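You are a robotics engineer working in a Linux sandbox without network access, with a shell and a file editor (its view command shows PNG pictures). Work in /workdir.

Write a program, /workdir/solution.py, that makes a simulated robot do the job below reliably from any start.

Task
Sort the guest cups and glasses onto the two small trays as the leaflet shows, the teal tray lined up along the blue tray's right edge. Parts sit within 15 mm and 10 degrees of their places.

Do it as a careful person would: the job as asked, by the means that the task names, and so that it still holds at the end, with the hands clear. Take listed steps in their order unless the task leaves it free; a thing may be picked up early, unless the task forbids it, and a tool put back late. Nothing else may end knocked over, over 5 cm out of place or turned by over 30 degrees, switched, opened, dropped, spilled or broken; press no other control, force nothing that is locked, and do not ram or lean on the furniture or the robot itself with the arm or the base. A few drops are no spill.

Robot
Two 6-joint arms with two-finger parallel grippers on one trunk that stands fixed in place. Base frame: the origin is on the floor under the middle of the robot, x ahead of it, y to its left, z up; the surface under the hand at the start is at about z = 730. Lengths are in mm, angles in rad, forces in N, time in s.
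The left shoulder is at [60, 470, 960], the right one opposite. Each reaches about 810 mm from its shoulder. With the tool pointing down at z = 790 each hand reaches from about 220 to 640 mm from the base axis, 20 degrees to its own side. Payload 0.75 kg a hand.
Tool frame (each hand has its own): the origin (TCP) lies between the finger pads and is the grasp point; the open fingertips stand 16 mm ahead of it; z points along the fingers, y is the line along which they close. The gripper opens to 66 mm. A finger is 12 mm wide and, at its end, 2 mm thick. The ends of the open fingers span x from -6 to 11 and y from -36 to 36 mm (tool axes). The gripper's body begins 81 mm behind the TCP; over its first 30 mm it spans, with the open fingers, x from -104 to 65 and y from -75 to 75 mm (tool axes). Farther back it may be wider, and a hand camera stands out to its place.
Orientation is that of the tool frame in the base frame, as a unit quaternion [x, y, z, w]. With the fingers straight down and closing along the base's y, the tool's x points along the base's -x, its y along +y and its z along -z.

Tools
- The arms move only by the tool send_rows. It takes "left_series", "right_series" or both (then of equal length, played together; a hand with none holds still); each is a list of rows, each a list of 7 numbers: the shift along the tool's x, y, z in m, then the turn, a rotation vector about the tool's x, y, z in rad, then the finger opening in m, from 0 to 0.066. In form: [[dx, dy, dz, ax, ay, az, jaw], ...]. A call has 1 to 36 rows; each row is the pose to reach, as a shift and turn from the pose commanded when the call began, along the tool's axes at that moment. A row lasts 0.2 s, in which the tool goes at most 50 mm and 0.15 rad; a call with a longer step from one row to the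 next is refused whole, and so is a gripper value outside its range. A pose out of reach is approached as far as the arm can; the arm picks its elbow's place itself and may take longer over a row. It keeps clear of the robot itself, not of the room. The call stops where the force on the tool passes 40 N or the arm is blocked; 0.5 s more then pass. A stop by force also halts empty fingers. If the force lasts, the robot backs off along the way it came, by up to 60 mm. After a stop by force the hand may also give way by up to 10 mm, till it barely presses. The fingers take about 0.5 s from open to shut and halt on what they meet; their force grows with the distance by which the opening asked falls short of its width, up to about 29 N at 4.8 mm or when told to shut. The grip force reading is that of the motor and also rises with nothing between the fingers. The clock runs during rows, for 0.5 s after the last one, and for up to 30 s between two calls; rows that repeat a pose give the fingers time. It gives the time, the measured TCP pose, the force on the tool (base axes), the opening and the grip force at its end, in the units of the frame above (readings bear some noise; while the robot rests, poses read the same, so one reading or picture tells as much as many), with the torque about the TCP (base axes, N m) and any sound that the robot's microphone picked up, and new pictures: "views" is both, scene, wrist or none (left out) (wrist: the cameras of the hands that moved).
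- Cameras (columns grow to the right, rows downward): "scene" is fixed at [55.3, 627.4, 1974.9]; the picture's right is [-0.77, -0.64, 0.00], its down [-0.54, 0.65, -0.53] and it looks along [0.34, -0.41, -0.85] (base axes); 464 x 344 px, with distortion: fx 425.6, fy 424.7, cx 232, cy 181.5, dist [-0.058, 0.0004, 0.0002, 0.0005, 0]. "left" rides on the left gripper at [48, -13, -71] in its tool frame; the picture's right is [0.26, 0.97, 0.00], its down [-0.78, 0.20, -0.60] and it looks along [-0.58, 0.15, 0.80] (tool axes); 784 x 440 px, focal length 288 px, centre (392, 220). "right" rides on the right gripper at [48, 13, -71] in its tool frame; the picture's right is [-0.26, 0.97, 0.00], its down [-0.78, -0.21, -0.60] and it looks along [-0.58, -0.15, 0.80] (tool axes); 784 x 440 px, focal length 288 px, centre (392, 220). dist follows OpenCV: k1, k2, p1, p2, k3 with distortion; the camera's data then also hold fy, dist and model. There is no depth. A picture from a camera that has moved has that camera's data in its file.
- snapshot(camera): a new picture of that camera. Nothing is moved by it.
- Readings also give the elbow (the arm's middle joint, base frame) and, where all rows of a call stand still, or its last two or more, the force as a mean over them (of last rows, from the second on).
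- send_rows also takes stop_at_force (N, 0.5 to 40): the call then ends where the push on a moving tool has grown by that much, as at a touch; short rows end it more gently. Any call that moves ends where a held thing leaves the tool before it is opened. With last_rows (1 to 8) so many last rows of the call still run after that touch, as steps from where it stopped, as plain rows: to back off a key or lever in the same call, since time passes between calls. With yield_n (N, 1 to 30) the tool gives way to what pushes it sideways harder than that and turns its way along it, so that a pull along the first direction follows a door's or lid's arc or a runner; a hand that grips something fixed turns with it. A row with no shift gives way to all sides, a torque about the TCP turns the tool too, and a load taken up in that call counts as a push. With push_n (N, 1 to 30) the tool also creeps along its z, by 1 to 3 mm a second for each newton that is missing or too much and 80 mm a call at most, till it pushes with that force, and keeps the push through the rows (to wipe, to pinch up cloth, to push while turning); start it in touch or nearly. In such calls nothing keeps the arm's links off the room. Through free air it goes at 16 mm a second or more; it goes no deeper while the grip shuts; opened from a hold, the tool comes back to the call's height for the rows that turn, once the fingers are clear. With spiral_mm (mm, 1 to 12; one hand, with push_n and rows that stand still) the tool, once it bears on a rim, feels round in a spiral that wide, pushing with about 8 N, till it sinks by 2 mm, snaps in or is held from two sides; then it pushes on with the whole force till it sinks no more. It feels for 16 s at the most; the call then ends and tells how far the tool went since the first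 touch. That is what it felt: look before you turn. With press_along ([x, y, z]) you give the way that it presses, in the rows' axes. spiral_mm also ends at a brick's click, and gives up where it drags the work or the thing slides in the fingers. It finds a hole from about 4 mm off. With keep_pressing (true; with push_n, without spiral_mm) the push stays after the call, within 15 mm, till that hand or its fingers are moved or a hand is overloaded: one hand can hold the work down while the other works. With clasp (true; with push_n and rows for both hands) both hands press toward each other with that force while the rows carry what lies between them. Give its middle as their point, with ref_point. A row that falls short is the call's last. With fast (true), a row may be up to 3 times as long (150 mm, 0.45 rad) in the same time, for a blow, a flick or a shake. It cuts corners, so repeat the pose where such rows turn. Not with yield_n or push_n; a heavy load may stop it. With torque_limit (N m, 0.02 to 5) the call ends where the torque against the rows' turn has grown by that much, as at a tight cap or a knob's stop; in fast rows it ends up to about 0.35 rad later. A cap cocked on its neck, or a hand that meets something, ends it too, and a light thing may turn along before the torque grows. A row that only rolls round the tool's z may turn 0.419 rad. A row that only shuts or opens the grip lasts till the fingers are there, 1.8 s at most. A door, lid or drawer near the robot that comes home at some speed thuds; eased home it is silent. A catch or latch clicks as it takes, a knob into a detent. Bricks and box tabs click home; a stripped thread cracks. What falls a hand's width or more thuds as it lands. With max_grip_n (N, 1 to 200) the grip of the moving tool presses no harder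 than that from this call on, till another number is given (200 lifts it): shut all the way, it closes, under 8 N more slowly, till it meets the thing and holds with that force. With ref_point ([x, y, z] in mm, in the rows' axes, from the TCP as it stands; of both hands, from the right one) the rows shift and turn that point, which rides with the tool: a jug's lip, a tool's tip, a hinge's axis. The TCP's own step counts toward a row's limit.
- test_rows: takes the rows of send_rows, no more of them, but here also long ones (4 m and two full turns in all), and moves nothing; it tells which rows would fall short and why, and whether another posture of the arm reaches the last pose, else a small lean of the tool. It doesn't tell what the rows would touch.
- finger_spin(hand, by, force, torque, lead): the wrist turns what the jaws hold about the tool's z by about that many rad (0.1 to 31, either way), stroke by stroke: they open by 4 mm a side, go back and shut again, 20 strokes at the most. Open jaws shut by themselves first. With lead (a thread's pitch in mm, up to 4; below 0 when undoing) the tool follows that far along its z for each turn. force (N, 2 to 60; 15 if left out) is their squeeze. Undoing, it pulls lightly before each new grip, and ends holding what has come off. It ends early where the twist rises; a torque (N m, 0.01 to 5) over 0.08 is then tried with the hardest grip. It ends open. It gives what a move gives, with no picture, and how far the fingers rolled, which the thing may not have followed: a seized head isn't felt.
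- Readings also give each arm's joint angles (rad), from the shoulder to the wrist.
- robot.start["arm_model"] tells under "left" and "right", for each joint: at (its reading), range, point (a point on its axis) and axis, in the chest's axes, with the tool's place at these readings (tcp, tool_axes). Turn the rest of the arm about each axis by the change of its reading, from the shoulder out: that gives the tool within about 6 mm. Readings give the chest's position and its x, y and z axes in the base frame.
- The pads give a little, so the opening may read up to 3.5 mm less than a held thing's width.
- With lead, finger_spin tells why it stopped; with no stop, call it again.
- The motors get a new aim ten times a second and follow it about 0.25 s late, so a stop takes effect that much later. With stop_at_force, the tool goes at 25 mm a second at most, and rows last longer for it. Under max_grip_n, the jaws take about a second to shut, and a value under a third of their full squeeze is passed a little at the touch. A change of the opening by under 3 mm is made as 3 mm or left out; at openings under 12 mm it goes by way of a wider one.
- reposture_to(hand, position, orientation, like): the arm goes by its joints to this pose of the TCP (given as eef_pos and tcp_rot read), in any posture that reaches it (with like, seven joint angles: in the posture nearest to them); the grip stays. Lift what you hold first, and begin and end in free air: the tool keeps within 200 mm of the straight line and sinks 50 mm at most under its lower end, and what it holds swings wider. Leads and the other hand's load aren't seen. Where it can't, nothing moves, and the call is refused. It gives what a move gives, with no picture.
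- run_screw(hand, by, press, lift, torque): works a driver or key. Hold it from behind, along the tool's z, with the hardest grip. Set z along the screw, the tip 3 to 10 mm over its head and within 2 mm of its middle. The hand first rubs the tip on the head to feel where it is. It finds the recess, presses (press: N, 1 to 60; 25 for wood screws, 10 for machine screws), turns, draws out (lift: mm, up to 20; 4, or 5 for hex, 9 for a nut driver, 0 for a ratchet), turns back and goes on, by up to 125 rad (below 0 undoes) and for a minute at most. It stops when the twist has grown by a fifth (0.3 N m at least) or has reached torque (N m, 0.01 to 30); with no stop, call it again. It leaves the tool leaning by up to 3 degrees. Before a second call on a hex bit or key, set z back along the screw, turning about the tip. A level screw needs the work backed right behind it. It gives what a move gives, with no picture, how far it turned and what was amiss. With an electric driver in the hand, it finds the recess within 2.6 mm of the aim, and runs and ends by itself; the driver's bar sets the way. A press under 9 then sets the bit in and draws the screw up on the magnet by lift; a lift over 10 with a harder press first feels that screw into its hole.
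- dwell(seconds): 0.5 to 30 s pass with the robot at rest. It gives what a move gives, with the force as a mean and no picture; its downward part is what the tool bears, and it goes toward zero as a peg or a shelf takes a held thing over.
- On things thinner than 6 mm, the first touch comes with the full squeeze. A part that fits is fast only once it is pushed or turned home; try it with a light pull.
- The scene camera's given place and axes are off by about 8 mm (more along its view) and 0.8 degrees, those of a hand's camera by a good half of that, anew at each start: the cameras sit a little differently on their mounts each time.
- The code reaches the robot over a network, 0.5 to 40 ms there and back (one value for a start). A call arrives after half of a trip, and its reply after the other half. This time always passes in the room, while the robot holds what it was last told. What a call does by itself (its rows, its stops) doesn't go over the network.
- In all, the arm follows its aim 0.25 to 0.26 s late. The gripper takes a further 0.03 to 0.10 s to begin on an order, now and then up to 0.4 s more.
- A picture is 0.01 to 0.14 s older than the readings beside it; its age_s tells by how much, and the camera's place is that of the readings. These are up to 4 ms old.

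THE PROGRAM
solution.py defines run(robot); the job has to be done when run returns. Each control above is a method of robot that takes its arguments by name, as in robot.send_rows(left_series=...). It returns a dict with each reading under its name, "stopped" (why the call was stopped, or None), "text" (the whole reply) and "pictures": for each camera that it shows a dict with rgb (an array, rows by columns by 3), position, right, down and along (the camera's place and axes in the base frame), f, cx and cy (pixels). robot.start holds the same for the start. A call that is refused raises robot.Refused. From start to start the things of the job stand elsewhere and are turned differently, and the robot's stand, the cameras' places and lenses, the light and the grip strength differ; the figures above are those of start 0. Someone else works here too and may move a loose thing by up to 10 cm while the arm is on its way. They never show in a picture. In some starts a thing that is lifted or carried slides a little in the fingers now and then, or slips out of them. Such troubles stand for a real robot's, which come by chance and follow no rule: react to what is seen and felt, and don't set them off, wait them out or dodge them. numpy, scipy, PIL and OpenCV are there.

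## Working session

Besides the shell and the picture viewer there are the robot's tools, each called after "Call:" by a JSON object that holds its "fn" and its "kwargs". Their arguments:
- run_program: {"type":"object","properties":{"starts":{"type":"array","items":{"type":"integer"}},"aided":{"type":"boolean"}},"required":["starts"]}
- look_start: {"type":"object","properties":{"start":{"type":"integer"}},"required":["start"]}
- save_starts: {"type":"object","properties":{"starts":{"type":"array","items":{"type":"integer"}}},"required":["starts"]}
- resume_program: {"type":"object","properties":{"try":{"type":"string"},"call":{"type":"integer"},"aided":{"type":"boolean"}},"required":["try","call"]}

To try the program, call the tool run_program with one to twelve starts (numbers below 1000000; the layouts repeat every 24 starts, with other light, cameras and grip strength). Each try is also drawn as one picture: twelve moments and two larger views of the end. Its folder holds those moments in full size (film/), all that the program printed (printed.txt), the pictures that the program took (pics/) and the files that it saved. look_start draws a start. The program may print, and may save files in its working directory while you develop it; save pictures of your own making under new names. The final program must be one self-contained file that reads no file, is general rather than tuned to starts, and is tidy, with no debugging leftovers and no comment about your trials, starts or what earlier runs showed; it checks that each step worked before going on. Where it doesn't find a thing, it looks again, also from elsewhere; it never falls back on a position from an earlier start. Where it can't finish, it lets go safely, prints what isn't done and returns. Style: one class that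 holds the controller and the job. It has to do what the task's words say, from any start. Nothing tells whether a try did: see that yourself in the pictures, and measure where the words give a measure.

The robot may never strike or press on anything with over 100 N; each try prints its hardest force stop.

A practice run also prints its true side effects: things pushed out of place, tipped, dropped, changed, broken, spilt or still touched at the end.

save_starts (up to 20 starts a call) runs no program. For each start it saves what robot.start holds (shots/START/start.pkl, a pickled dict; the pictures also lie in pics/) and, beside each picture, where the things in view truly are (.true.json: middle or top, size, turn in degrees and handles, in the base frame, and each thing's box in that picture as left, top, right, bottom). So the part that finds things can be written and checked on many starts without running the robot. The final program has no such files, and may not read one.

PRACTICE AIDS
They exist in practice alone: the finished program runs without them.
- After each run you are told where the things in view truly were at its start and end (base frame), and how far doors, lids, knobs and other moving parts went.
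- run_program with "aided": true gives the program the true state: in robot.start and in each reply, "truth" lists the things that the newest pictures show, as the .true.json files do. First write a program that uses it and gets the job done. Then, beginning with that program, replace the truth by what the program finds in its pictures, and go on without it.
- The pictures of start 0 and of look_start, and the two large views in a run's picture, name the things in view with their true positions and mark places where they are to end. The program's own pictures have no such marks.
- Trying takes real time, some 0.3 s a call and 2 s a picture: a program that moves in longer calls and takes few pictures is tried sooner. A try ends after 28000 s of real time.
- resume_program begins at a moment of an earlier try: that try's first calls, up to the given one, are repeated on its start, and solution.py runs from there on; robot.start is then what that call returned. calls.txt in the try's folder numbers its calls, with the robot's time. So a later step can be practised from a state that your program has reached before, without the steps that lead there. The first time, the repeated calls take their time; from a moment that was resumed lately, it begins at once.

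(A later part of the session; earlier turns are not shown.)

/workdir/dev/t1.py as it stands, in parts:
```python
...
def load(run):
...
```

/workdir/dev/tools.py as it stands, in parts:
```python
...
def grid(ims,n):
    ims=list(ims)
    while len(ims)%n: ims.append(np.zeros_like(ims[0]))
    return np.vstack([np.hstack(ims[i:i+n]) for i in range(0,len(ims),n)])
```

```bash
cd /workdir; cat src/a_head.py
```

```text
"""Sort the guest cups and glasses onto the two trays as the leaflet shows.

The hands first survey the table, which also calibrates the arms against their own
pictures. The teal tray is then lined up with the blue one, and the vessels are moved one
by one in an order that leaves the fingers room. Units are mm, rad and N, in the base frame.
"""
import math
from types import SimpleNamespace as Record

import cv2
import numpy as np
from scipy.ndimage import gaussian_filter1d
from scipy.optimize import linear_sum_assignment

# The things of the job.
TABLE_Z = 730.0
TRAY_SIZE, TRAY_CORNER, TRAY_LIP, TRAY_FLOOR = (255.0, 235.0), 22.0, 17.0, 3.0
SHAPES = {
    "cup": Record(radius=28.0, foot=20.5, height=72.0, grip=17.0),
    "tall": Record(radius=23.5, foot=21.0, height=100.0, grip=20.0),
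    "dimpled": Record(radius=26.5, foot=19.0, height=56.0, grip=14.0),
}
BOARD_LEAN, BOARD_SIZE = math.radians(10), (320.0, 420.0)
DRAWING_SIZE, DRAWING_HEIGHT, DRAWING_PITCH = (209.0, 192.0), 165.0, 196.0

# The leaflet: tray, kind and colour, and the place ahead and left of the tray's middle.
PLAN = [
    ("blue", "cup", "grey", 80, 74), ("blue", "cup", "green", 80, 0),
    ("blue", "cup", "black", 0, 74), ("blue", "cup", "blue", 0, 0),
    ("blue", "cup", "yellow", -80, 74), ("blue", "cup", "pink", -80, 0),
    ("blue", "tall", "clear", 80, -74), ("blue", "tall", "clear", 0, -74),
    ("blue", "tall", "clear", -80, -74),
    ("teal", "dimpled", "blue", 83, 0), ("teal", "dimpled", "blue", -83, 0),
    ("teal", "dimpled", "pink", 42, 74), ("teal", "dimpled", "pink", -42, -74),
    ("teal", "dimpled", "green", 42, -74), ("teal", "dimpled", "green", -42, 74),
    ("teal", "dimpled", "orange", 0, 0),
]
TRAY_PITCH = 241.0

# Colours as log(R/G), log(B/G) and log(G), each relative to the table's white.
TRAY_HUES = {"blue": (-0.08, 0.24), "teal": (-0.41, 0.10)}
COLOURS = {
    "cup": {"grey": (0.0, 0.1, -0.6), "green": (-0.3, -0.3, -0.5), "black": (0.0, 0.1, -2.2),
            "blue": (-0.6, 0.7, -1.3), "yellow": (0.15, -1.0, -0.4), "pink": (0.35, 0.0, -0.7)},
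    "tall": {"clear": (0.0, 0.0, 0.0)},
    "dimpled": {"blue": (-0.03, 0.02, 0.0), "pink": (0.04, 0.02, 0.0),
                "green": (-0.04, -0.05, 0.0), "orange": (0.04, -0.12, 0.0)},
}

# The hand, in tool axes. A finger's y counts outward from half the opening.
OPEN = 66.0
FINGER = [  # sections: z, least and most x, least and most y
    (16.5, -2.3, 8.1, 0.0, 2.8), (-22.0, -16.0, 15.5, 3.5, 19.0), (-35.0, -21.0, 22.0, 5.0, 24.0),
    (-45.0, -25.0, 31.0, 6.0, 27.0), (-56.0, -27.0, 29.0, 7.0, 27.0), (-72.0, -18.0, 22.0, 5.0, 27.0),
]
FINGER_EDGES = [  # the straight edges that the hand's camera sees against the room
    ((-2.33, 0.15, 15.0), (-20.72, 5.29, -35.0), 14),
    ((8.14, 2.76, 15.0), (15.54, 18.91, -22.0), 14),
    ((-1.0, 0.0, 16.32), (6.0, 0.09, 16.51), 4),
]
HAND_BOXES = [  # opposite corners: rail, wrist, top bracket, camera
    ((-33, -75, -102), (30, 75, -72)), ((-32, -32, -200), (28, 32, -102)),
    ((-104, -24, -136), (-33, 24, -88)), ((28, -28, -100), (65, 28, -62)),
]

# The arms.
JOINTS = [0, 1, 3, 4, 5, 6]
HAND_LENGTH, WRIST_REACH = 200.0, 592.0
ERROR_SPREAD = np.array([0.015, 0.01, 0.015, 0.045, 0.035, 0.035,  # joint zeros
                         5.0, 3.0, 2.0, 0.01, 0.01,  # the shoulder's shift and tilt
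                         0.003, 0.003])  # the camera's tilt
JOINT_SAG = np.array([0.0, 0.0045, -0.001, 0.0, 0.0045, 0.0])
JOINT_FRICTION = np.array([0.003, 0.010, 0.009, 0.0, 0.004, 0.0])

# Where the left hand looks from: x, y, z, azimuth and tilt (degrees). The right one mirrors it.
SURVEY = [(310, 190, 1000, -45, 0), (310, 130, 910, -20, 10), (290, 370, 1000, -5, 0),
          (460, 400, 1000, 0, 0), (590, 390, 960, -5, 12), (470, 220, 930, 10, 15),
          (540, 150, 920, -33, 30), (430, 170, 1020, -10, 0)]
AREA = (200.0, 860.0, -580.0, 580.0)  # the part of the table that is searched: x from, to, y from, to


def rotation(vector):
    return cv2.Rodrigues(np.asarray(vector, float))[0]


def rotation_vector(matrix):
    return cv2.Rodrigues(np.ascontiguousarray(matrix[:3, :3]))[0].ravel()


def frame(position=(0, 0, 0), turn=(0, 0, 0)):
    """The 4x4 pose with this origin and rotation vector."""
    pose = np.eye(4)
    pose[:3, :3], pose[:3, 3] = rotation(turn), position
    return pose


def nudged(pose, shift, turn=(0, 0, 0)):
    """The pose shifted, and turned about its own origin, in base axes."""
    pose = pose.copy()
    pose[:3, :3] = rotation(turn) @ pose[:3, :3]
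    pose[:3, 3] += shift
    return pose


def tool_pose(position, azimuth, tilt):
    """Fingers tilted from straight down toward the azimuth, closing along a level line."""
    return frame(position, (0, 0, azimuth)) @ frame(turn=(0, math.pi - tilt, 0))


def apply(pose, points):
    return np.asarray(points, float) @ pose[:3, :3].T + pose[:3, 3]


def ring(radius, z, count):
    angles = np.arange(count) * 2 * math.pi / count
    return np.column_stack([radius * np.cos(angles), radius * np.sin(angles), np.full(count, z)])


def rounded_box(size, corner, z):
    """Points along a rounded rectangle, anticlockwise."""
    points = []
    inner = np.array(size) / 2 - corner
    signs = [(1, 1), (-1, 1), (-1, -1), (1, -1), (1, 1)]
    for k in range(4):
        angles = np.linspace(k, k + 1, 5) * math.pi / 2
        arc = corner * np.column_stack([np.cos(angles), np.sin(angles)])
        points += [inner * signs[k] + arc,
                   np.linspace(inner * signs[k], inner * signs[k + 1], 18)[1:-1] + arc[-1]]
    points = np.vstack(points)
    return np.column_stack([points, np.full(len(points), z)])


def sample(image, pixels, mode=cv2.INTER_LINEAR):
    """The image's values at a 2-d array of pixel positions; zero outside it."""
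    return cv2.remap(image, np.clip(pixels, -9, 9999).astype(np.float32), None, mode)


def unknowns(value, spread, **fields):
    """A record whose state is estimated from pictures, starting at a guess."""
    value = np.array(value, float)
    return Record(state=value, guess=value.copy(), spread=np.array(spread, float), **fields)


class GuestSetSorter:
    """The controller of the two arms and their cameras, and the job."""

    def __init__(self, robot):
        self.robot = robot
        self.reply = robot.start
        self.arms = [self._new_arm("left", 1), self._new_arm("right", -1)]
        self.trays = {}
        self.vessels = []
        self.board = None

    # ---------------------------------------------------------------- the arms' geometry

    def _new_arm(self, name, side):
        model = self.robot.start["arm_model"][name]
        chest = np.array(self.robot.start["chest position"])
        home = frame(chest + model["tcp"])
        home[:3, :3] = rotation(rotation_vector(np.transpose(model["tool_axes"])))
        axes = np.array(model["axis"])[JOINTS]
        arm = unknowns(np.zeros(len(ERROR_SPREAD)), ERROR_SPREAD, name=name, side=side, home=home,
                       axes=axes / np.linalg.norm(axes, axis=1, keepdims=True),
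                       points=chest + np.array(model["point"])[JOINTS],
                       zero=np.array(model["at"])[JOINTS], jaw=OPEN, held=None,
                       offset=np.zeros(3), white=None)
        arm.shoulder = arm.points[1]
        arm.command = self._reading(arm).pose
        picture = self.robot.start["pictures"][name]
        camera = frame(picture["position"])
        axes = np.column_stack([picture["right"], picture["down"], picture["along"]])
        camera[:3, :3] = rotation(rotation_vector(axes))
        arm.mount = np.linalg.inv(arm.command) @ camera
        return arm

    def _reading(self, arm):
        x, y, z, w = self.reply[arm.name + "_tcp_rot"]
        sine = math.hypot(x, y, z)
        turn = np.array([x, y, z]) * 2 * math.atan2(sine, w) / max(sine, 1e-9)
        return Record(pose=frame(self.reply[arm.name + "_eef_pos"], turn),
                      joints=np.array(self.reply[arm.name + "_joint angles"])[JOINTS],
                      width=self.reply[arm.name + "_gripper_width"])

    @staticmethod
    def _chain(arm, joints):
        """The tool's pose by the arm's model, with a point and the axis of each joint."""
        pose, points, axes = np.eye(4), [], []
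        for point, axis, angle in zip(arm.points, arm.axes, joints - arm.zero):
            points.append(apply(pose, point))
            axes.append(pose[:3, :3] @ axis)
            step = frame(turn=axis * angle)
            step[:3, 3] = point - step[:3, :3] @ point
            pose = pose @ step
        return pose @ arm.home, np.array(points), np.array(axes)

    @staticmethod
    def _stand(arm, errors):
        """How the whole arm stands off its drawn place."""
        return frame(arm.shoulder + errors[6:9], (*errors[9:11], 0)) @ frame(-arm.shoulder)

    def _true_pose(self, arm, reading, errors):
        """Where the tool is for a reading, given the arm's errors."""
        bent = self._chain(arm, reading.joints + errors[:6])[0]
        straight = self._chain(arm, reading.joints)[0]
        return self._stand(arm, errors) @ bent @ np.linalg.inv(straight) @ reading.pose

    def _tool(self, arm):
        return nudged(self._true_pose(arm, self._reading(arm), arm.state), arm.offset)

    def _joints_for(self, arm, pose, joints):
        """The joint readings, near the given ones, at which the tool truly has this pose."""
        goal = np.linalg.inv(self._stand(arm, arm.state)) @ nudged(pose, -arm.offset)
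        joints = joints + arm.state[:6]
        for _ in range(12):
            now, points, axes = self._chain(arm, joints)
            miss = np.r_[goal[:3, 3] - now[:3, 3], 200 * rotation_vector(goal @ np.linalg.inv(now))]
            if np.abs(miss).max() < 0.05:
                break
            slope = np.vstack([np.cross(axes, now[:3, 3] - points).T, 200 * axes.T])
            step = np.linalg.solve(slope.T @ slope + 20 * np.eye(6), slope.T @ miss)
            joints = joints + step / max(1.0, np.abs(step).max() / 0.3)
        return joints - arm.state[:6]
```

```bash
cd /workdir; cat src/b_see.py
```

```text
    # ---------------------------------------------------------------- pictures

    def _new_view(self, arm, picture):
        """A hand's picture; its state is what the camera lies off the calibrated arm."""
        rgb = picture["rgb"].astype(np.float32)
        log = np.log(cv2.GaussianBlur(rgb, (0, 0), 1.0) + 6)
        colour = np.dstack([log[..., 0] - log[..., 1], log[..., 2] - log[..., 1], log[..., 1]])
        view = unknowns(np.zeros(6), [1.2] * 3 + [0.004] * 3, arm=arm, rgb=rgb, colour=colour,
                        focal=picture["f"], centre=np.array([picture["cx"], picture["cy"]]),
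                        reading=self._reading(arm), held=arm.held)
        if arm.white is not None:
            self._prepare(view)
        return view

    def _prepare(self, view):
        """Take out the camera's colour cast, and mark what the hand itself hides."""
        view.colour[..., :2] -= view.arm.white
        view.pose = self._camera(view, view.arm.state)
        parts = [np.vstack(pair) for sections in self._finger_sections(view.reading.width)
                 for pair in zip(sections, sections[1:])]
        if view.held is not None:
            shape = view.held.shape
            body = np.vstack([ring(shape.foot + 3, -3, 16), ring(shape.radius + 3, shape.height + 3, 16)])
            parts.append(apply(view.held.in_hand, body))
        hidden = np.zeros(view.rgb.shape[:2], np.uint8)
        for part in parts:
            pixels = self._project(view, part, view.arm.mount)[0]
            cv2.fillConvexPoly(hidden, cv2.convexHull(pixels.round().astype(np.int32)), 1)
        hidden[[0, -1]] = hidden[:, [0, -1]] = 1
        view.open = 1 - cv2.dilate(hidden, np.ones((9, 9), np.uint8)).astype(np.float32)

    @staticmethod
    def _finger_sections(opening):
        return [[np.array([(x, side * (opening / 2 + y), z) for x in xs for y in ys])
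                 for z, xs, ys in ((s[0], s[1:3], s[3:5]) for s in FINGER)] for side in (-1, 1)]

    def _camera(self, view, errors):
        tool = self._true_pose(view.arm, view.reading, errors)
        pose = tool @ frame(turn=(*errors[11:13], 0)) @ view.arm.mount
        return nudged(pose, view.state[:3], view.state[3:])

    @staticmethod
    def _project(view, points, pose=None):
        """Pixels and depths of points."""
        pose = view.pose if pose is None else pose
        local = (points - pose[:3, 3]) @ pose[:3, :3]
        depth = np.maximum(local[..., 2], 3.0)
        return view.focal * local[..., :2] / depth[..., None] + view.centre, depth

    def _normals(self, view, points, tangents, inward, pose=None):
        """Pixels of outline points, their outward normals in the picture, and their depths."""
        pixels, depth = self._project(view, points, pose)
        along = self._project(view, points + 0.01 * tangents, pose)[0] - pixels
        normals = along[:, ::-1] * [1, -1] / (np.linalg.norm(along, axis=1, keepdims=True) + 1e-9)
        inside = self._project(view, points + 0.01 * inward, pose)[0] - pixels
        normals[(normals * inside).sum(1) > 0] *= -1
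        return pixels, normals, depth

    @staticmethod
    def _profiles(image, pixels, normals, reach):
        """Cuts across an outline, in half steps of the normals, with a margin for filters."""
        steps = np.arange(-reach - 4, reach + 4.1, 0.5)
        line = pixels[:, None] + normals[:, None] * steps[:, None]
        aside = (normals[:, ::-1] * [1, -1])[:, None]
        return sum(sample(image, line + k * aside, cv2.INTER_CUBIC) for k in (-1, 0, 1)) / 3

    @staticmethod
    def _peaks(response, reach, least):
        """Offset of the strongest response along each cut, and whether it is a real peak."""
        response = response[:, 8:-8]
        steps = np.arange(-reach, reach + 0.1, 0.5)
        best = np.argmax(response * (1 - 0.4 * (steps / reach) ** 2), axis=1).clip(1, len(steps) - 2)
        a, b, c = (response[np.arange(len(best)), best + k] for k in (-1, 0, 1))
        offsets = steps[best] + np.clip(0.25 * (a - c) / np.minimum(a - 2 * b + c, -1e-6), -0.5, 0.5)
        return offsets, (b > least) & (b >= a) & (b >= c)

    def _slopes(self, view, points, normals, pose):
        """How fast each point's pixel moves along its normal as the point moves in space."""
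        pixels, depth = self._project(view, points, pose)
        rows = np.column_stack([normals * view.focal, -(normals * (pixels - view.centre)).sum(1)])
        return pixels, rows / depth[:, None] @ pose[:3, :3].T

    def _calibrate_camera(self, arm, views):
        """Find the camera's place on the hand from the fingers' edges, and the table's white."""
        view = views[0]
        backdrop = np.percentile([v.rgb.max(2) for v in views], 80, axis=0).astype(np.float32)
        points, tangents = [], []
        for side in ((1, -1, 1), (1, 1, 1)):
            for start, end, count in FINGER_EDGES:
                line = np.linspace(start, end, count + 2)[1:-1] + (0, view.reading.width / 2, 0)
                points.append(line * side)
                tangents.append(np.tile(np.subtract(end, start) * side, (count, 1)))
        points, tangents = np.vstack(points), np.vstack(tangents)
        inward = np.sign(points[:, 1:2]) * (0, view.reading.width / 2 + 5, 0) + (3, 0, -5) - points
        state, prior = np.zeros(6), np.diag((0.3 / np.array([4.0] * 3 + [0.006] * 3)) ** 2)
        for reach in (40, 25, 10, 5, 3):
            pose = nudged(arm.mount, state[:3], state[3:])
            pixels, normals, _ = self._normals(view, points, tangents, inward, pose)
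            cuts = np.maximum(self._profiles(backdrop, pixels, normals, reach), 40)
            offsets, good = self._peaks(gaussian_filter1d(cuts, 2, axis=1, order=1), reach, 6)
            good &= pixels[:, 1] < backdrop.shape[0] - 10
            seen = pixels + normals * offsets[:, None]
            for _ in range(4):
                pose = nudged(arm.mount, state[:3], state[3:])
                pixels, slopes = self._slopes(view, points, normals, pose)
                miss = ((pixels - seen) * normals).sum(1)
                rows = -np.hstack([slopes, np.cross(points - pose[:3, 3], slopes)])
                weighted = rows.T * good / (1 + (4 * miss / reach) ** 2)
                state -= np.linalg.solve(weighted @ rows + prior, weighted @ miss + prior @ state)
        if (good & (np.abs(miss) < 1)).sum() < 0.5 * len(points):
            raise RuntimeError(f"the {arm.name} camera does not show the fingers clearly")
        arm.mount = nudged(arm.mount, state[:3], state[3:])
        colours = np.vstack([v.colour[:150:4, ::4].reshape(-1, 3) for v in views])
        light = colours[(colours[:, 2] > np.median(colours[:, 2])) & (colours[:, 2] < math.log(225))]
        arm.white = np.median(light[:, :2], axis=0)
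        for view in views:
            self._prepare(view)

    # ---------------------------------------------------------------- fitting outlines

    @staticmethod
    def _pose_of(thing):
        return frame((*thing.state[:2], thing.z), (0, 0, thing.state[2]))

    @staticmethod
    def _likeness(colour, hue):
        return np.exp(-((colour[..., :2] - hue) ** 2).sum(-1) / (2 * 0.1 ** 2))

    def _outline(self, thing, eye):
        """Points of a thing's outline in its own frame, their tangents and inward directions."""
        def loop(points):
            return points, np.roll(points, -1, 0) - np.roll(points, 1, 0), points.mean(0) - points

        if thing.kind == "tray":
            return loop(rounded_box(TRAY_SIZE, TRAY_CORNER, TRAY_LIP))
        if thing.kind == "board":
            flat = rounded_box(DRAWING_SIZE, 25.0, 0.0)
            loops = [loop(apply(self._drawing(side), flat)) for side in (1, -1)]
            return tuple(np.vstack(part) for part in zip(*loops))
        shape = thing.shape
        if thing.kind != "cup":
            return loop(ring(shape.radius - 1, shape.height, 40))
        eye = apply(np.linalg.inv(self._pose_of(thing)), eye)
        rim = loop(ring(shape.radius, shape.height - 0.5, 48))
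        taper = (shape.radius - shape.foot) / shape.height
        facing = (shape.foot + taper * eye[2]) / max(math.hypot(*eye[:2]), 1e-6)
        bearing = math.atan2(eye[1], eye[0])
        far = np.cos(np.arctan2(rim[0][:, 1], rim[0][:, 0]) - bearing) < facing
        parts = [tuple(part[far] for part in rim)]
        for side in (-1, 1) if facing < 0.9 else ():
            angle = bearing + side * math.acos(facing)
            radial = np.array([math.cos(angle), math.sin(angle), 0])
            heights = np.linspace(0.2, 0.92, 8)[:, None] * shape.height
            parts.append((radial * (shape.foot + taper * heights) + heights * (0, 0, 1),
                          np.tile(radial * taper + (0, 0, 1), (8, 1)), np.tile(-radial, (8, 1))))
        return tuple(np.vstack(part) for part in zip(*parts))

    @staticmethod
    def _drawing(side):
        """The frame, on the leaflet's board, of the blue (1) or teal (-1) tray's drawing."""
        return (frame(turn=(0, BOARD_LEAN - math.pi / 2, 0))
                @ frame((DRAWING_HEIGHT, side * DRAWING_PITCH / 2, 0)))

    def _unhidden(self, view, points, but=None, kinds=("cup",)):
        """Which points the camera sees past the hand and past vessels of these kinds."""
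        pixels, depth = self._project(view, points)
        seen = (depth > 25) & (sample(view.open, pixels[None])[0] > 0.99)
        eye = view.pose[:3, 3]
        rays = points - eye
        for other in self.vessels:
            if other is but or other is view.held or other.kind not in kinds:
                continue
            top = other.z + other.shape.height
            first = np.clip((top - eye[2]) / np.minimum(rays[:, 2], -1e-6), 0, 1)
            nearest = rays[:, :2] @ (other.state[:2] - eye[:2]) / ((rays[:, :2] ** 2).sum(1) + 1e-9)
            passing = eye + rays * np.clip(nearest, first, 1)[:, None]
            gap = np.linalg.norm(passing[:, :2] - other.state[:2], axis=1)
            seen &= (gap > other.shape.radius + 1) | (passing[:, 2] > top + 1)
        return seen

    def _edges(self, view, thing, reach):
        """Search a picture across a thing's expected outline; None if little of it is in view."""
        local, tangents, inward = self._outline(thing, view.pose[:3, 3])
        pose = self._pose_of(thing)
        points = apply(pose, local)
        seen = self._unhidden(view, points, thing)
        if seen.sum() < 8:
            return None
        pixels, normals, depth = self._normals(view, points[seen], tangents[seen] @ pose[:3, :3].T,
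                                               inward[seen] @ pose[:3, :3].T)
        scale = np.maximum(1.0, 0.5 * view.focal / depth)[:, None]
        cuts = np.log(np.maximum(self._profiles(view.rgb, pixels, normals * scale, reach), 0) + 20)
        if thing.kind in ("tall", "dimpled"):
            response = 19 * gaussian_filter1d(cuts.mean(2), 2.5, axis=1, order=2)
        else:
            red, green, blue = np.moveaxis(5 * gaussian_filter1d(cuts, 2, axis=1, order=1), 2, 0)
            response = np.sqrt(0.15 * green ** 2 + 4 * (red - green) ** 2 + 4 * (blue - green) ** 2)
        if thing.kind in ("tray", "board"):
            colours = self._profiles(view.colour, pixels, normals * scale, reach)
            like = self._likeness(colours, thing.hues[seen, None])
            response *= np.clip(2.5 * (np.roll(like, 6, 1) - np.roll(like, -6, 1)), 0, 1)
        response *= self._profiles(view.open, pixels, normals * scale, reach) > 0.5
        offsets, good = self._peaks(response, reach, 0.08)
        return Record(view=view, thing=thing, local=local[seen][good], normals=(normals / scale)[good],
                      pixels=(pixels + normals * scale * offsets[:, None])[good],
                      count=int(seen.sum()), share=seen.mean(), hits=int((good & (np.abs(offsets) < 1.2)).sum()))

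    def _adjust(self, views, things, reaches, arms=()):
        """Fit the things' places, the views' poses and these arms' errors to the edges seen."""
        blocks = [*views, *things, *arms]
        ends = np.cumsum([len(block.state) for block in blocks])
        slots = {id(block): np.arange(end - len(block.state), end) for block, end in zip(blocks, ends)}
        guess = np.concatenate([block.guess for block in blocks])
        firmness = np.concatenate([block.spread for block in blocks]) ** -2.0
        for reach in reaches:
            found = [self._edges(view, thing, reach) for view in views for thing in things]
            links = {id(view): self._error_effects(view) for view in views if id(view.arm) in slots}
            for _ in range(3):
                state = np.concatenate([block.state for block in blocks])
                matrix, vector = np.diag(firmness), firmness * (state - guess)
                for edges in filter(None, found):
                    view, pose = edges.view, self._pose_of(edges.thing)
                    points = apply(pose, edges.local)
                    pixels, slopes = self._slopes(view, points, edges.normals, view.pose)
                    miss = ((pixels - edges.pixels) * edges.normals).sum(1)
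                    by_view = -np.hstack([slopes, np.cross(points - view.pose[:3, 3], slopes)])
                    rows = [by_view, slopes[:, :2], np.cross(points - pose[:3, 3], slopes)[:, 2:]]
                    columns = [slots[id(view)], slots[id(edges.thing)]]
                    if id(view) in links:
                        rows.append(by_view @ links[id(view)])
                        columns.append(slots[id(view.arm)])
                    rows, columns = np.hstack(rows), np.concatenate(columns)
                    weighted = rows.T / (1 + (4 * miss / reach) ** 2) / max(1.0, reach / 4) ** 2
                    matrix[np.ix_(columns, columns)] += weighted @ rows
                    vector[columns] += weighted @ miss
                state -= np.linalg.solve(matrix, vector)
                for block in blocks:
                    block.state = state[slots[id(block)]]
                for view in views:
                    view.pose = self._camera(view, view.arm.state)
        spread = np.sqrt(np.diag(np.linalg.inv(matrix)))
        return [spread[slots[id(thing)]] for thing in things]

    def _error_effects(self, view):
        """How each of its arm's errors shifts and turns a view's camera."""
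        columns = []
        for step in np.diag(ERROR_SPREAD / 10):
            pose = self._camera(view, view.arm.state + step)
            turn = rotation_vector(pose @ np.linalg.inv(view.pose))
            columns.append(np.r_[pose[:3, 3] - view.pose[:3, 3], turn] / step.sum())
        return np.transpose(columns)

    def _support(self, views, thing):
        """The share of a thing's outline that shows where it is expected, and the points tried."""
        found = [edges for edges in (self._edges(view, thing, 3) for view in views) if edges]
        count = sum(edges.count for edges in found)
        return sum(edges.hits for edges in found) / max(count, 1), count

    # ---------------------------------------------------------------- finding things

    @staticmethod
    def _grid(step, z):
        x, y = np.meshgrid(np.arange(AREA[0], AREA[1], step), np.arange(AREA[2], AREA[3], step), indexing="ij")
        return np.dstack([x, y, np.full_like(x, z)])

    def _hue_map(self, views, points, hue):
        """How much these points have a hue, as a mean over the views that show them."""
        total, count = 0.0, 1e-3
        for view in views:
            pixels, depth = self._project(view, points)
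            seen = sample(view.open, pixels) * (depth > 25)
            total = total + seen * self._likeness(sample(view.colour, pixels), hue)
            count = count + seen
        return total / count

    def _find_tray(self, views, name):
        step = 5.0
        grid = self._grid(step, TABLE_Z + TRAY_LIP)
        like = self._hue_map(views, grid, TRAY_HUES[name]).astype(np.float32)
        offsets = np.dstack(np.mgrid[-44:45, -44:45]) * step
        best = (-np.inf,)
        for yaw in np.radians(np.arange(-42, 43, 3)):
            outside = (np.abs(offsets @ rotation((0, 0, yaw))[:2, :2]) - np.divide(TRAY_SIZE, 2)).max(2)
            kernel = np.where(outside < 0, 1.0, -1.0 * (outside < 30))
            score = cv2.filter2D(like, -1, kernel / (outside < 0).sum(), borderType=cv2.BORDER_CONSTANT)
            peak = np.unravel_index(score.argmax(), score.shape)
            best = max(best, (score[peak], *grid[peak][:2], yaw))
        hues = np.tile(TRAY_HUES[name], (len(rounded_box(TRAY_SIZE, TRAY_CORNER, 0)), 1))
        return unknowns(best[1:], (30, 30, 0.1), kind="tray", name=name, z=TABLE_Z, hues=hues)

    def _find_board(self, views):
        """The leaflet's board, by the two trays drawn on it."""
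        x, y, yaw = (a.ravel() for a in np.meshgrid(np.arange(660, 920, 15), np.arange(-240, 300, 15),
                                                    np.radians([-12, -6, 0, 6, 12])))
        score = 0.0
        for side, name in ((1, "blue"), (-1, "teal")):
            for margin, sign in ((-24, 1), (24, -1)):
                spots = apply(self._drawing(side), rounded_box(np.add(DRAWING_SIZE, margin), 25, 0)[::5])
                cos, sin = np.cos(yaw)[:, None], np.sin(yaw)[:, None]
                points = np.dstack([x[:, None] + cos * spots[:, 0] - sin * spots[:, 1],
                                    y[:, None] + sin * spots[:, 0] + cos * spots[:, 1],
                                    TABLE_Z + spots[:, 2] + 0 * cos])
                score = score + sign * self._hue_map(views, points, TRAY_HUES[name]).mean(1)
        best = np.argmax(score)
        hues = np.repeat([TRAY_HUES["blue"], TRAY_HUES["teal"]], len(rounded_box(DRAWING_SIZE, 25, 0)), 0)
        return unknowns((x[best], y[best], yaw[best]), (30, 30, 0.1), kind="board", z=TABLE_Z, hues=hues)

    def _rim_map(self, views, kind):
        """For each spot of the table, how well the views show such a vessel's rim above it."""
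        step, shape = 2.0, SHAPES[kind]
        grid = self._grid(step, TABLE_Z + shape.height + 1)
        total, weight = 0.0, 0.15
        for view in views:
            pixels, depth = self._project(view, grid)
            shade = view.rgb.min(2) if kind == "cup" else view.rgb.mean(2)
            plane = sample(np.log(cv2.GaussianBlur(shade, (0, 0), 0.7) + 20), pixels)
            seen = sample(view.open, pixels) * (depth > 25).astype(np.float32)
            hits, tries = np.zeros_like(plane), np.zeros_like(plane)

            def moved(image, offset):
                return cv2.warpAffine(image, np.float32([[1, 0, -offset[1] / step], [0, 1, -offset[0] / step]]),
                                      image.shape[::-1])

            for direction in ring(1.0, 0.0, 24)[:12, :2]:
                before, beyond = moved(plane, -3.5 * direction), moved(plane, 3.5 * direction)
                for side in (1, -1):
                    rise = side * (beyond - before) / 2 if kind == "cup" else np.minimum(before, beyond) - plane
                    offset = side * direction * (shape.radius - 1)
                    hits += moved(np.clip(rise / 0.1, 0, 1) * seen, offset)
                    tries += moved(seen, offset)
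            distance = np.linalg.norm(grid - view.pose[:3, 3], axis=2)
            sharpness = view.focal / depth * (view.pose[2, 3] - grid[..., 2]) / distance
            worth = np.clip(sharpness / 0.7, 0, 1) ** 2 * (tries / 24) ** 2
            total = total + worth * cv2.dilate(hits / np.maximum(tries, 8), np.ones((2, 2), np.uint8), anchor=(0, 0))
            weight = weight + worth
        return grid[..., :2] + step / 2, total / weight

    def _floor_at(self, spot):
        """The height of what a vessel stands on there."""
        for tray in self.trays.values():
            local = apply(np.linalg.inv(self._pose_of(tray)), (*spot[:2], 0))
            if (np.abs(local[:2]) < np.divide(TRAY_SIZE, 2)).all():
                return TABLE_Z + TRAY_FLOOR
        return TABLE_Z

    def _colour_of(self, views, vessel):
        """A vessel's colour against the table's; for a glass, the tint seen through both walls."""
        shape, pose, samples = vessel.shape, self._pose_of(vessel), []
        cup = vessel.kind == "cup"
        inner = np.vstack([ring(shape.foot * 0.6, shape.height * h, 8) for h in (0.2, 0.35, 0.5, 0.65)])
        outer = np.vstack([ring(shape.radius + r, 0, 24) for r in (15, 30)])
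        for view in views:
            found = []
            for points, but in ((apply(pose, inner), vessel), (apply(pose, outer), None)):
                eye = view.pose[:3, 3]
                ground = eye + (points - eye) * ((TABLE_Z - eye[2]) / np.minimum(points[:, 2:] - eye[2], -1))
                seen = self._unhidden(view, points if cup and but else ground, but, tuple(SHAPES))
                colours = sample(view.colour, self._project(view, points)[0][None])[0][seen]
                if not (cup and but):
                    colours = colours[(np.abs(colours[:, :2]).max(1) < 0.2) & (colours[:, 2] < math.log(245))]
                found.append(np.median(colours, axis=0) if len(colours) >= 8 else None)
            if found[0] is not None and found[1] is not None:
                samples.append(found[0] - found[1])
        return np.median(samples, axis=0) if samples else None

    def _candidates(self, views, kind):
        """The spots where a vessel of this kind seems to stand, fitted and rated."""
        spots, score = self._rim_map(views, kind)
        found = []
        for _ in range(sum(row[1] == kind for row in PLAN) + 4):
            peak = np.unravel_index(score.argmax(), score.shape)
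            if score[peak] < 0.2:
                break
            found.append(unknowns((*spots[peak], 0), (4, 4, 1e-3), kind=kind, shape=SHAPES[kind], colour=None,
                                  z=self._floor_at(spots[peak]), score=score[peak]))
            score[np.linalg.norm(spots - spots[peak], axis=2) < 35] = 0
        return found
```

```bash
cd /workdir; cat dev/t1.py; echo ------; cat dev/tools.py; echo ------; cat dev/base.py; echo -----; cat dev/e3.py
```

```text
import sys,time; sys.path.insert(0,'/workdir/dev')
from tools import truth,pickle,grid
exec(open('/workdir/src/a_head.py').read()+open('/workdir/src/b_see.py').read())
np.set_printoptions(suppress=True,linewidth=200)
KN={'guest cup':'cup','tall guest glass':'tall','dimpled guest glass':'dimpled'}
def load(run):
    L=pickle.load(open(f'/workdir/runs/{run}/log.pkl','rb')); s=GuestSetSorter(Record(start=L[0])); views=[]
    for arm in s.arms:
        vs=[]
        for i in (1,9,3,4,5,8,7,2): s.reply=L[i]; vs.append(s._new_view(arm,L[i]['pictures'][arm.name]))
        s._calibrate_camera(arm,vs); views+=vs
    s.trays={n:s._find_tray(views,n) for n in TRAY_HUES}
    s._adjust(views,list(s.trays.values()),(45,30,16,8,4,3),s.arms)
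    return s,views
if __name__=='__main__':
  for st in map(int,sys.argv[1:]):
    t0=time.time(); s,views=load(f'006_start{st}'); T=truth(st)
    print(st,[(t.state*[1,1,57.3]).round(1).tolist() for t in s.trays.values()],[(t['centre'][:2],t['yaw']+90) for t in T if 'tray' in t['name']],[np.round(s._support(views,t),2).tolist() for t in s.trays.values()],'%.1fs'%(time.time()-t0))
    b=s._find_board(views); g=b.state.copy(); s._adjust(views,[b]+list(s.trays.values()),(20,10,5,3)); print('  board',(g*[1,1,57.3]).round(),(b.state*[1,1,57.3]).round(1),np.round(s._support(views,b),2),'%.1fs'%(time.time()-t0))
    for kind in SHAPES:
        C=s._candidates(views,kind); o=[]
        for c in C:
            d=min(np.hypot(*(c.state[:2]-t['centre'][:2])) for t in T if KN.get(t['name'])==kind)
            o.append('%.2f%s'%(c.score,'*' if d<12 else '(%d,%d)'%tuple(c.state[:2])))
        print('  ',kind,' '.join(o))
    print('  %.1fs'%(time.time()-t0))
------
import pickle, json, cv2, math, numpy as np
from scipy.spatial.transform import Rotation as Rot
DIM={'guest cup':(28,72),'tall guest glass':(23.5,100),'dimpled guest glass':(26.5,56)}
def truth(start):
    T={}
    for c in ('scene','left','right'):
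        for t in json.load(open(f'/workdir/shots/{start%24}/pics/000_{c}.true.json'))['things']:
            T[(t['name'],tuple(t['centre']))]=t
    return list(T.values())
def campose(p): return np.array(p['position'],float), np.column_stack([p['right'],p['down'],p['along']])
def proj(p,P,pose=None):
    c,R=pose or campose(p)
    q=(np.asarray(P,float)-c)@R
    z=np.maximum(q[...,2],1e-3); x=q[...,0]/z; y=q[...,1]/z
    if 'dist' in p:
        k1,k2,p1,p2,k3=p['dist']; r2=x*x+y*y; g=1+k1*r2+k2*r2*r2+k3*r2**3
        x,y=x*g+2*p1*x*y+p2*(r2+2*x*x), y*g+p1*(r2+2*y*y)+2*p2*x*y
    return np.stack([p['f']*x+p['cx'],p.get('fy',p['f'])*y+p['cy']],-1),q[...,2]
def circle(x,y,z,r,n=48):
    a=np.arange(n)*2*np.pi/n
    return np.stack([x+r*np.cos(a),y+r*np.sin(a),np.full(n,z)],1)
def rrect(L,W,r,n=6,m=12):
    pts=[]
    cs=[(L/2-r,W/2-r),(-L/2+r,W/2-r),(-L/2+r,-W/2+r),(L/2-r,-W/2+r)]
    for k,(cx,cy) in enumerate(cs):
        a=np.linspace(k*np.pi/2,(k+1)*np.pi/2,n)
        arc=np.stack([cx+r*np.cos(a),cy+r*np.sin(a)],1); pts+=list(arc)
        nx=np.array(cs[(k+1)%4])+r*np.array([np.cos(a[-1]),np.sin(a[-1])])
        pts+=list(arc[-1]+(nx-arc[-1])*np.linspace(0,1,m+2)[1:-1,None])
    return np.array(pts)
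def tray_pts(x,y,yaw,z=748,L=255,W=235,r=22):
    q=rrect(L,W,r); c,s=math.cos(yaw),math.sin(yaw)
    return np.stack([x+c*q[:,0]-s*q[:,1],y+s*q[:,0]+c*q[:,1],np.full(len(q),z)],1)
def draw(im,p,P,pose=None,col=(255,0,255),sc=1):
    uv,z=proj(p,P,pose)
    for a,zz in zip(uv,z):
        if zz>10 and abs(a).max()<3000: cv2.circle(im,(int(round(((a[0]+.5)*sc-.5)*16)),int(round(((a[1]+.5)*sc-.5)*16))),12,col,-1,cv2.LINE_AA,4)
def overlay(p,T,pose=None,sc=1):
    im=np.ascontiguousarray(cv2.resize(p['rgb'][...,::-1],None,fx=sc,fy=sc,interpolation=cv2.INTER_CUBIC))
    for t in T:
        x,y,z=t['centre']
        if 'tray' in t['name']: draw(im,p,tray_pts(x,y,math.radians(t['yaw']+90)),pose,sc=sc)
        else: r,h=DIM[t['name']]; draw(im,p,circle(x,y,z+h/2,r,24),pose,sc=sc)
    return im
def grid(ims,n):
    ims=list(ims)
    while len(ims)%n: ims.append(np.zeros_like(ims[0]))
    return np.vstack([np.hstack(ims[i:i+n]) for i in range(0,len(ims),n)])
------
import math, pickle, os, sys, time
import numpy as np
from scipy.spatial.transform import Rotation as Rot

def tool_rot(az, tilt, roll=0.0):
    z = np.array([math.sin(tilt)*math.cos(az), math.sin(tilt)*math.sin(az), -math.cos(tilt)])
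    y = np.array([-math.sin(az), math.cos(az), 0.0])
    R = np.column_stack([np.cross(y, z), y, z])
    return R @ Rot.from_rotvec([0, 0, roll]).as_matrix()

SH = {'left': np.array([60., 470.]), 'right': np.array([60., -470.])}
def radial(h, p):
    d = np.asarray(p[:2]) - SH[h]
    return math.atan2(d[1], d[0])

class Dev:
    def __init__(s, robot):
        s.r = robot; s.last = robot.start; s.log = []
        s.cmd = {h: s.read(h) for h in SH}
        s.jaw = {h: 0.066 for h in SH}
        s.keep(robot.start, 'start')
    def read(s, h):
        return np.array(s.last[h+'_eef_pos'], float), Rot.from_quat(s.last[h+'_tcp_rot']).as_matrix()
    def keep(s, rep, tag):
        d = dict(rep); d['tag'] = tag; d['cmd'] = {h: (s.cmd[h][0].copy(), s.cmd[h][1].copy()) for h in SH}
        s.log.append(d)
    def go(s, goals, tag='', views='none', step=35., hold=2, jaw=None, **kw):
        n = 1
        for h, (p, R) in goals.items():
            p0, R0 = s.cmd[h]
            n = max(n, math.ceil(np.linalg.norm(np.asarray(p)-p0)/step), math.ceil(Rot.from_matrix(R0.T@R).magnitude()/0.12))
        args = {}
        for h, (p, R) in goals.items():
            p0, R0 = s.cmd[h]
            if jaw is not None: s.jaw[h] = jaw
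            d = R0.T@(np.asarray(p)-p0)/1000; w = Rot.from_matrix(R0.T@R).as_rotvec()
            args[h+'_series'] = [[*map(float, d*min(1, k/n)), *map(float, w*min(1, k/n)), s.jaw[h]] for k in range(1, n+1+hold)]
            s.cmd[h] = (np.asarray(p, float), R)
        if views != 'none': args['views'] = views
        rep = s.r.send_rows(**args, **kw); s.last = rep
        s.keep(rep, tag)
        for h in goals:
            p, R = s.read(h)
            print(tag, h, 't', rep['t'], 'cmd', s.cmd[h][0].round(1), 'dp', (p-s.cmd[h][0]).round(1), 'dr', np.degrees(Rot.from_matrix(R@s.cmd[h][1].T).as_rotvec()).round(1), 'F', rep[h+'_force'], 'w', rep[h+'_gripper_width'], rep['stopped'])
        return rep
    def save(s, name='log.pkl'):
        pickle.dump(s.log, open(name, 'wb'))
-----
def run(robot):
    sys.stdout=open('out.txt','w')
    d = Dev(robot)
    P = [(310,190,1000,0,-45),(430,170,1020,0,-10),(290,370,1000,0,-5),(460,400,1000,0,0),(590,390,960,12,-5),(670,330,915,35,-13),(560,140,915,40,-33),(470,220,930,15,10),(310,130,910,10,-20)]
    for i,(x,y,z,t,a) in enumerate(P):
        g = {h:(np.array([x,y*sg,z],float), tool_rot(sg*math.radians(a), math.radians(t))) for h,sg in (('left',1),('right',-1))}
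        d.go(g, f'p{i}', views='both' if i in (0,8) else 'wrist')
    d.save(); sys.stdout.flush()
```

View /workdir/start0/pics/000_scene.png

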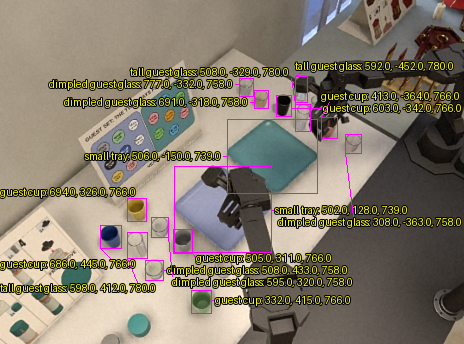

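```bash
cd /workdir; export OMP_NUM_THREADS=1; cat > dev/v1.py <<'E'
import sys; sys.path.insert(0,'/workdir/dev')
from t1 import *
L=pickle.load(open(f'/workdir/runs/006_start{sys.argv[1]}/log.pkl','rb'))
h=sys.argv[2]
cv2.imwrite('v/a.png',grid([L[i]['pictures'][h]['rgb'][...,::-1] for i in (1,9,3,4,5,8,7,2)],2))
E
python3 dev/v1.py 25 right; ls runs/006_start25; cat runs/006_start25/calls.txt | head
```

```text
calls.txt
film
film.png
fit.pkl
fit.txt
log.pkl
out.txt
pics
printed.txt
solution.py
1 4.0 s send_rows
2 6.1 s send_rows
3 8.4 s send_rows
4 10.4 s send_rows
5 12.2 s send_rows
6 13.9 s send_rows
7 16.2 s send_rows
8 18.8 s send_rows
9 20.9 s send_rows
```

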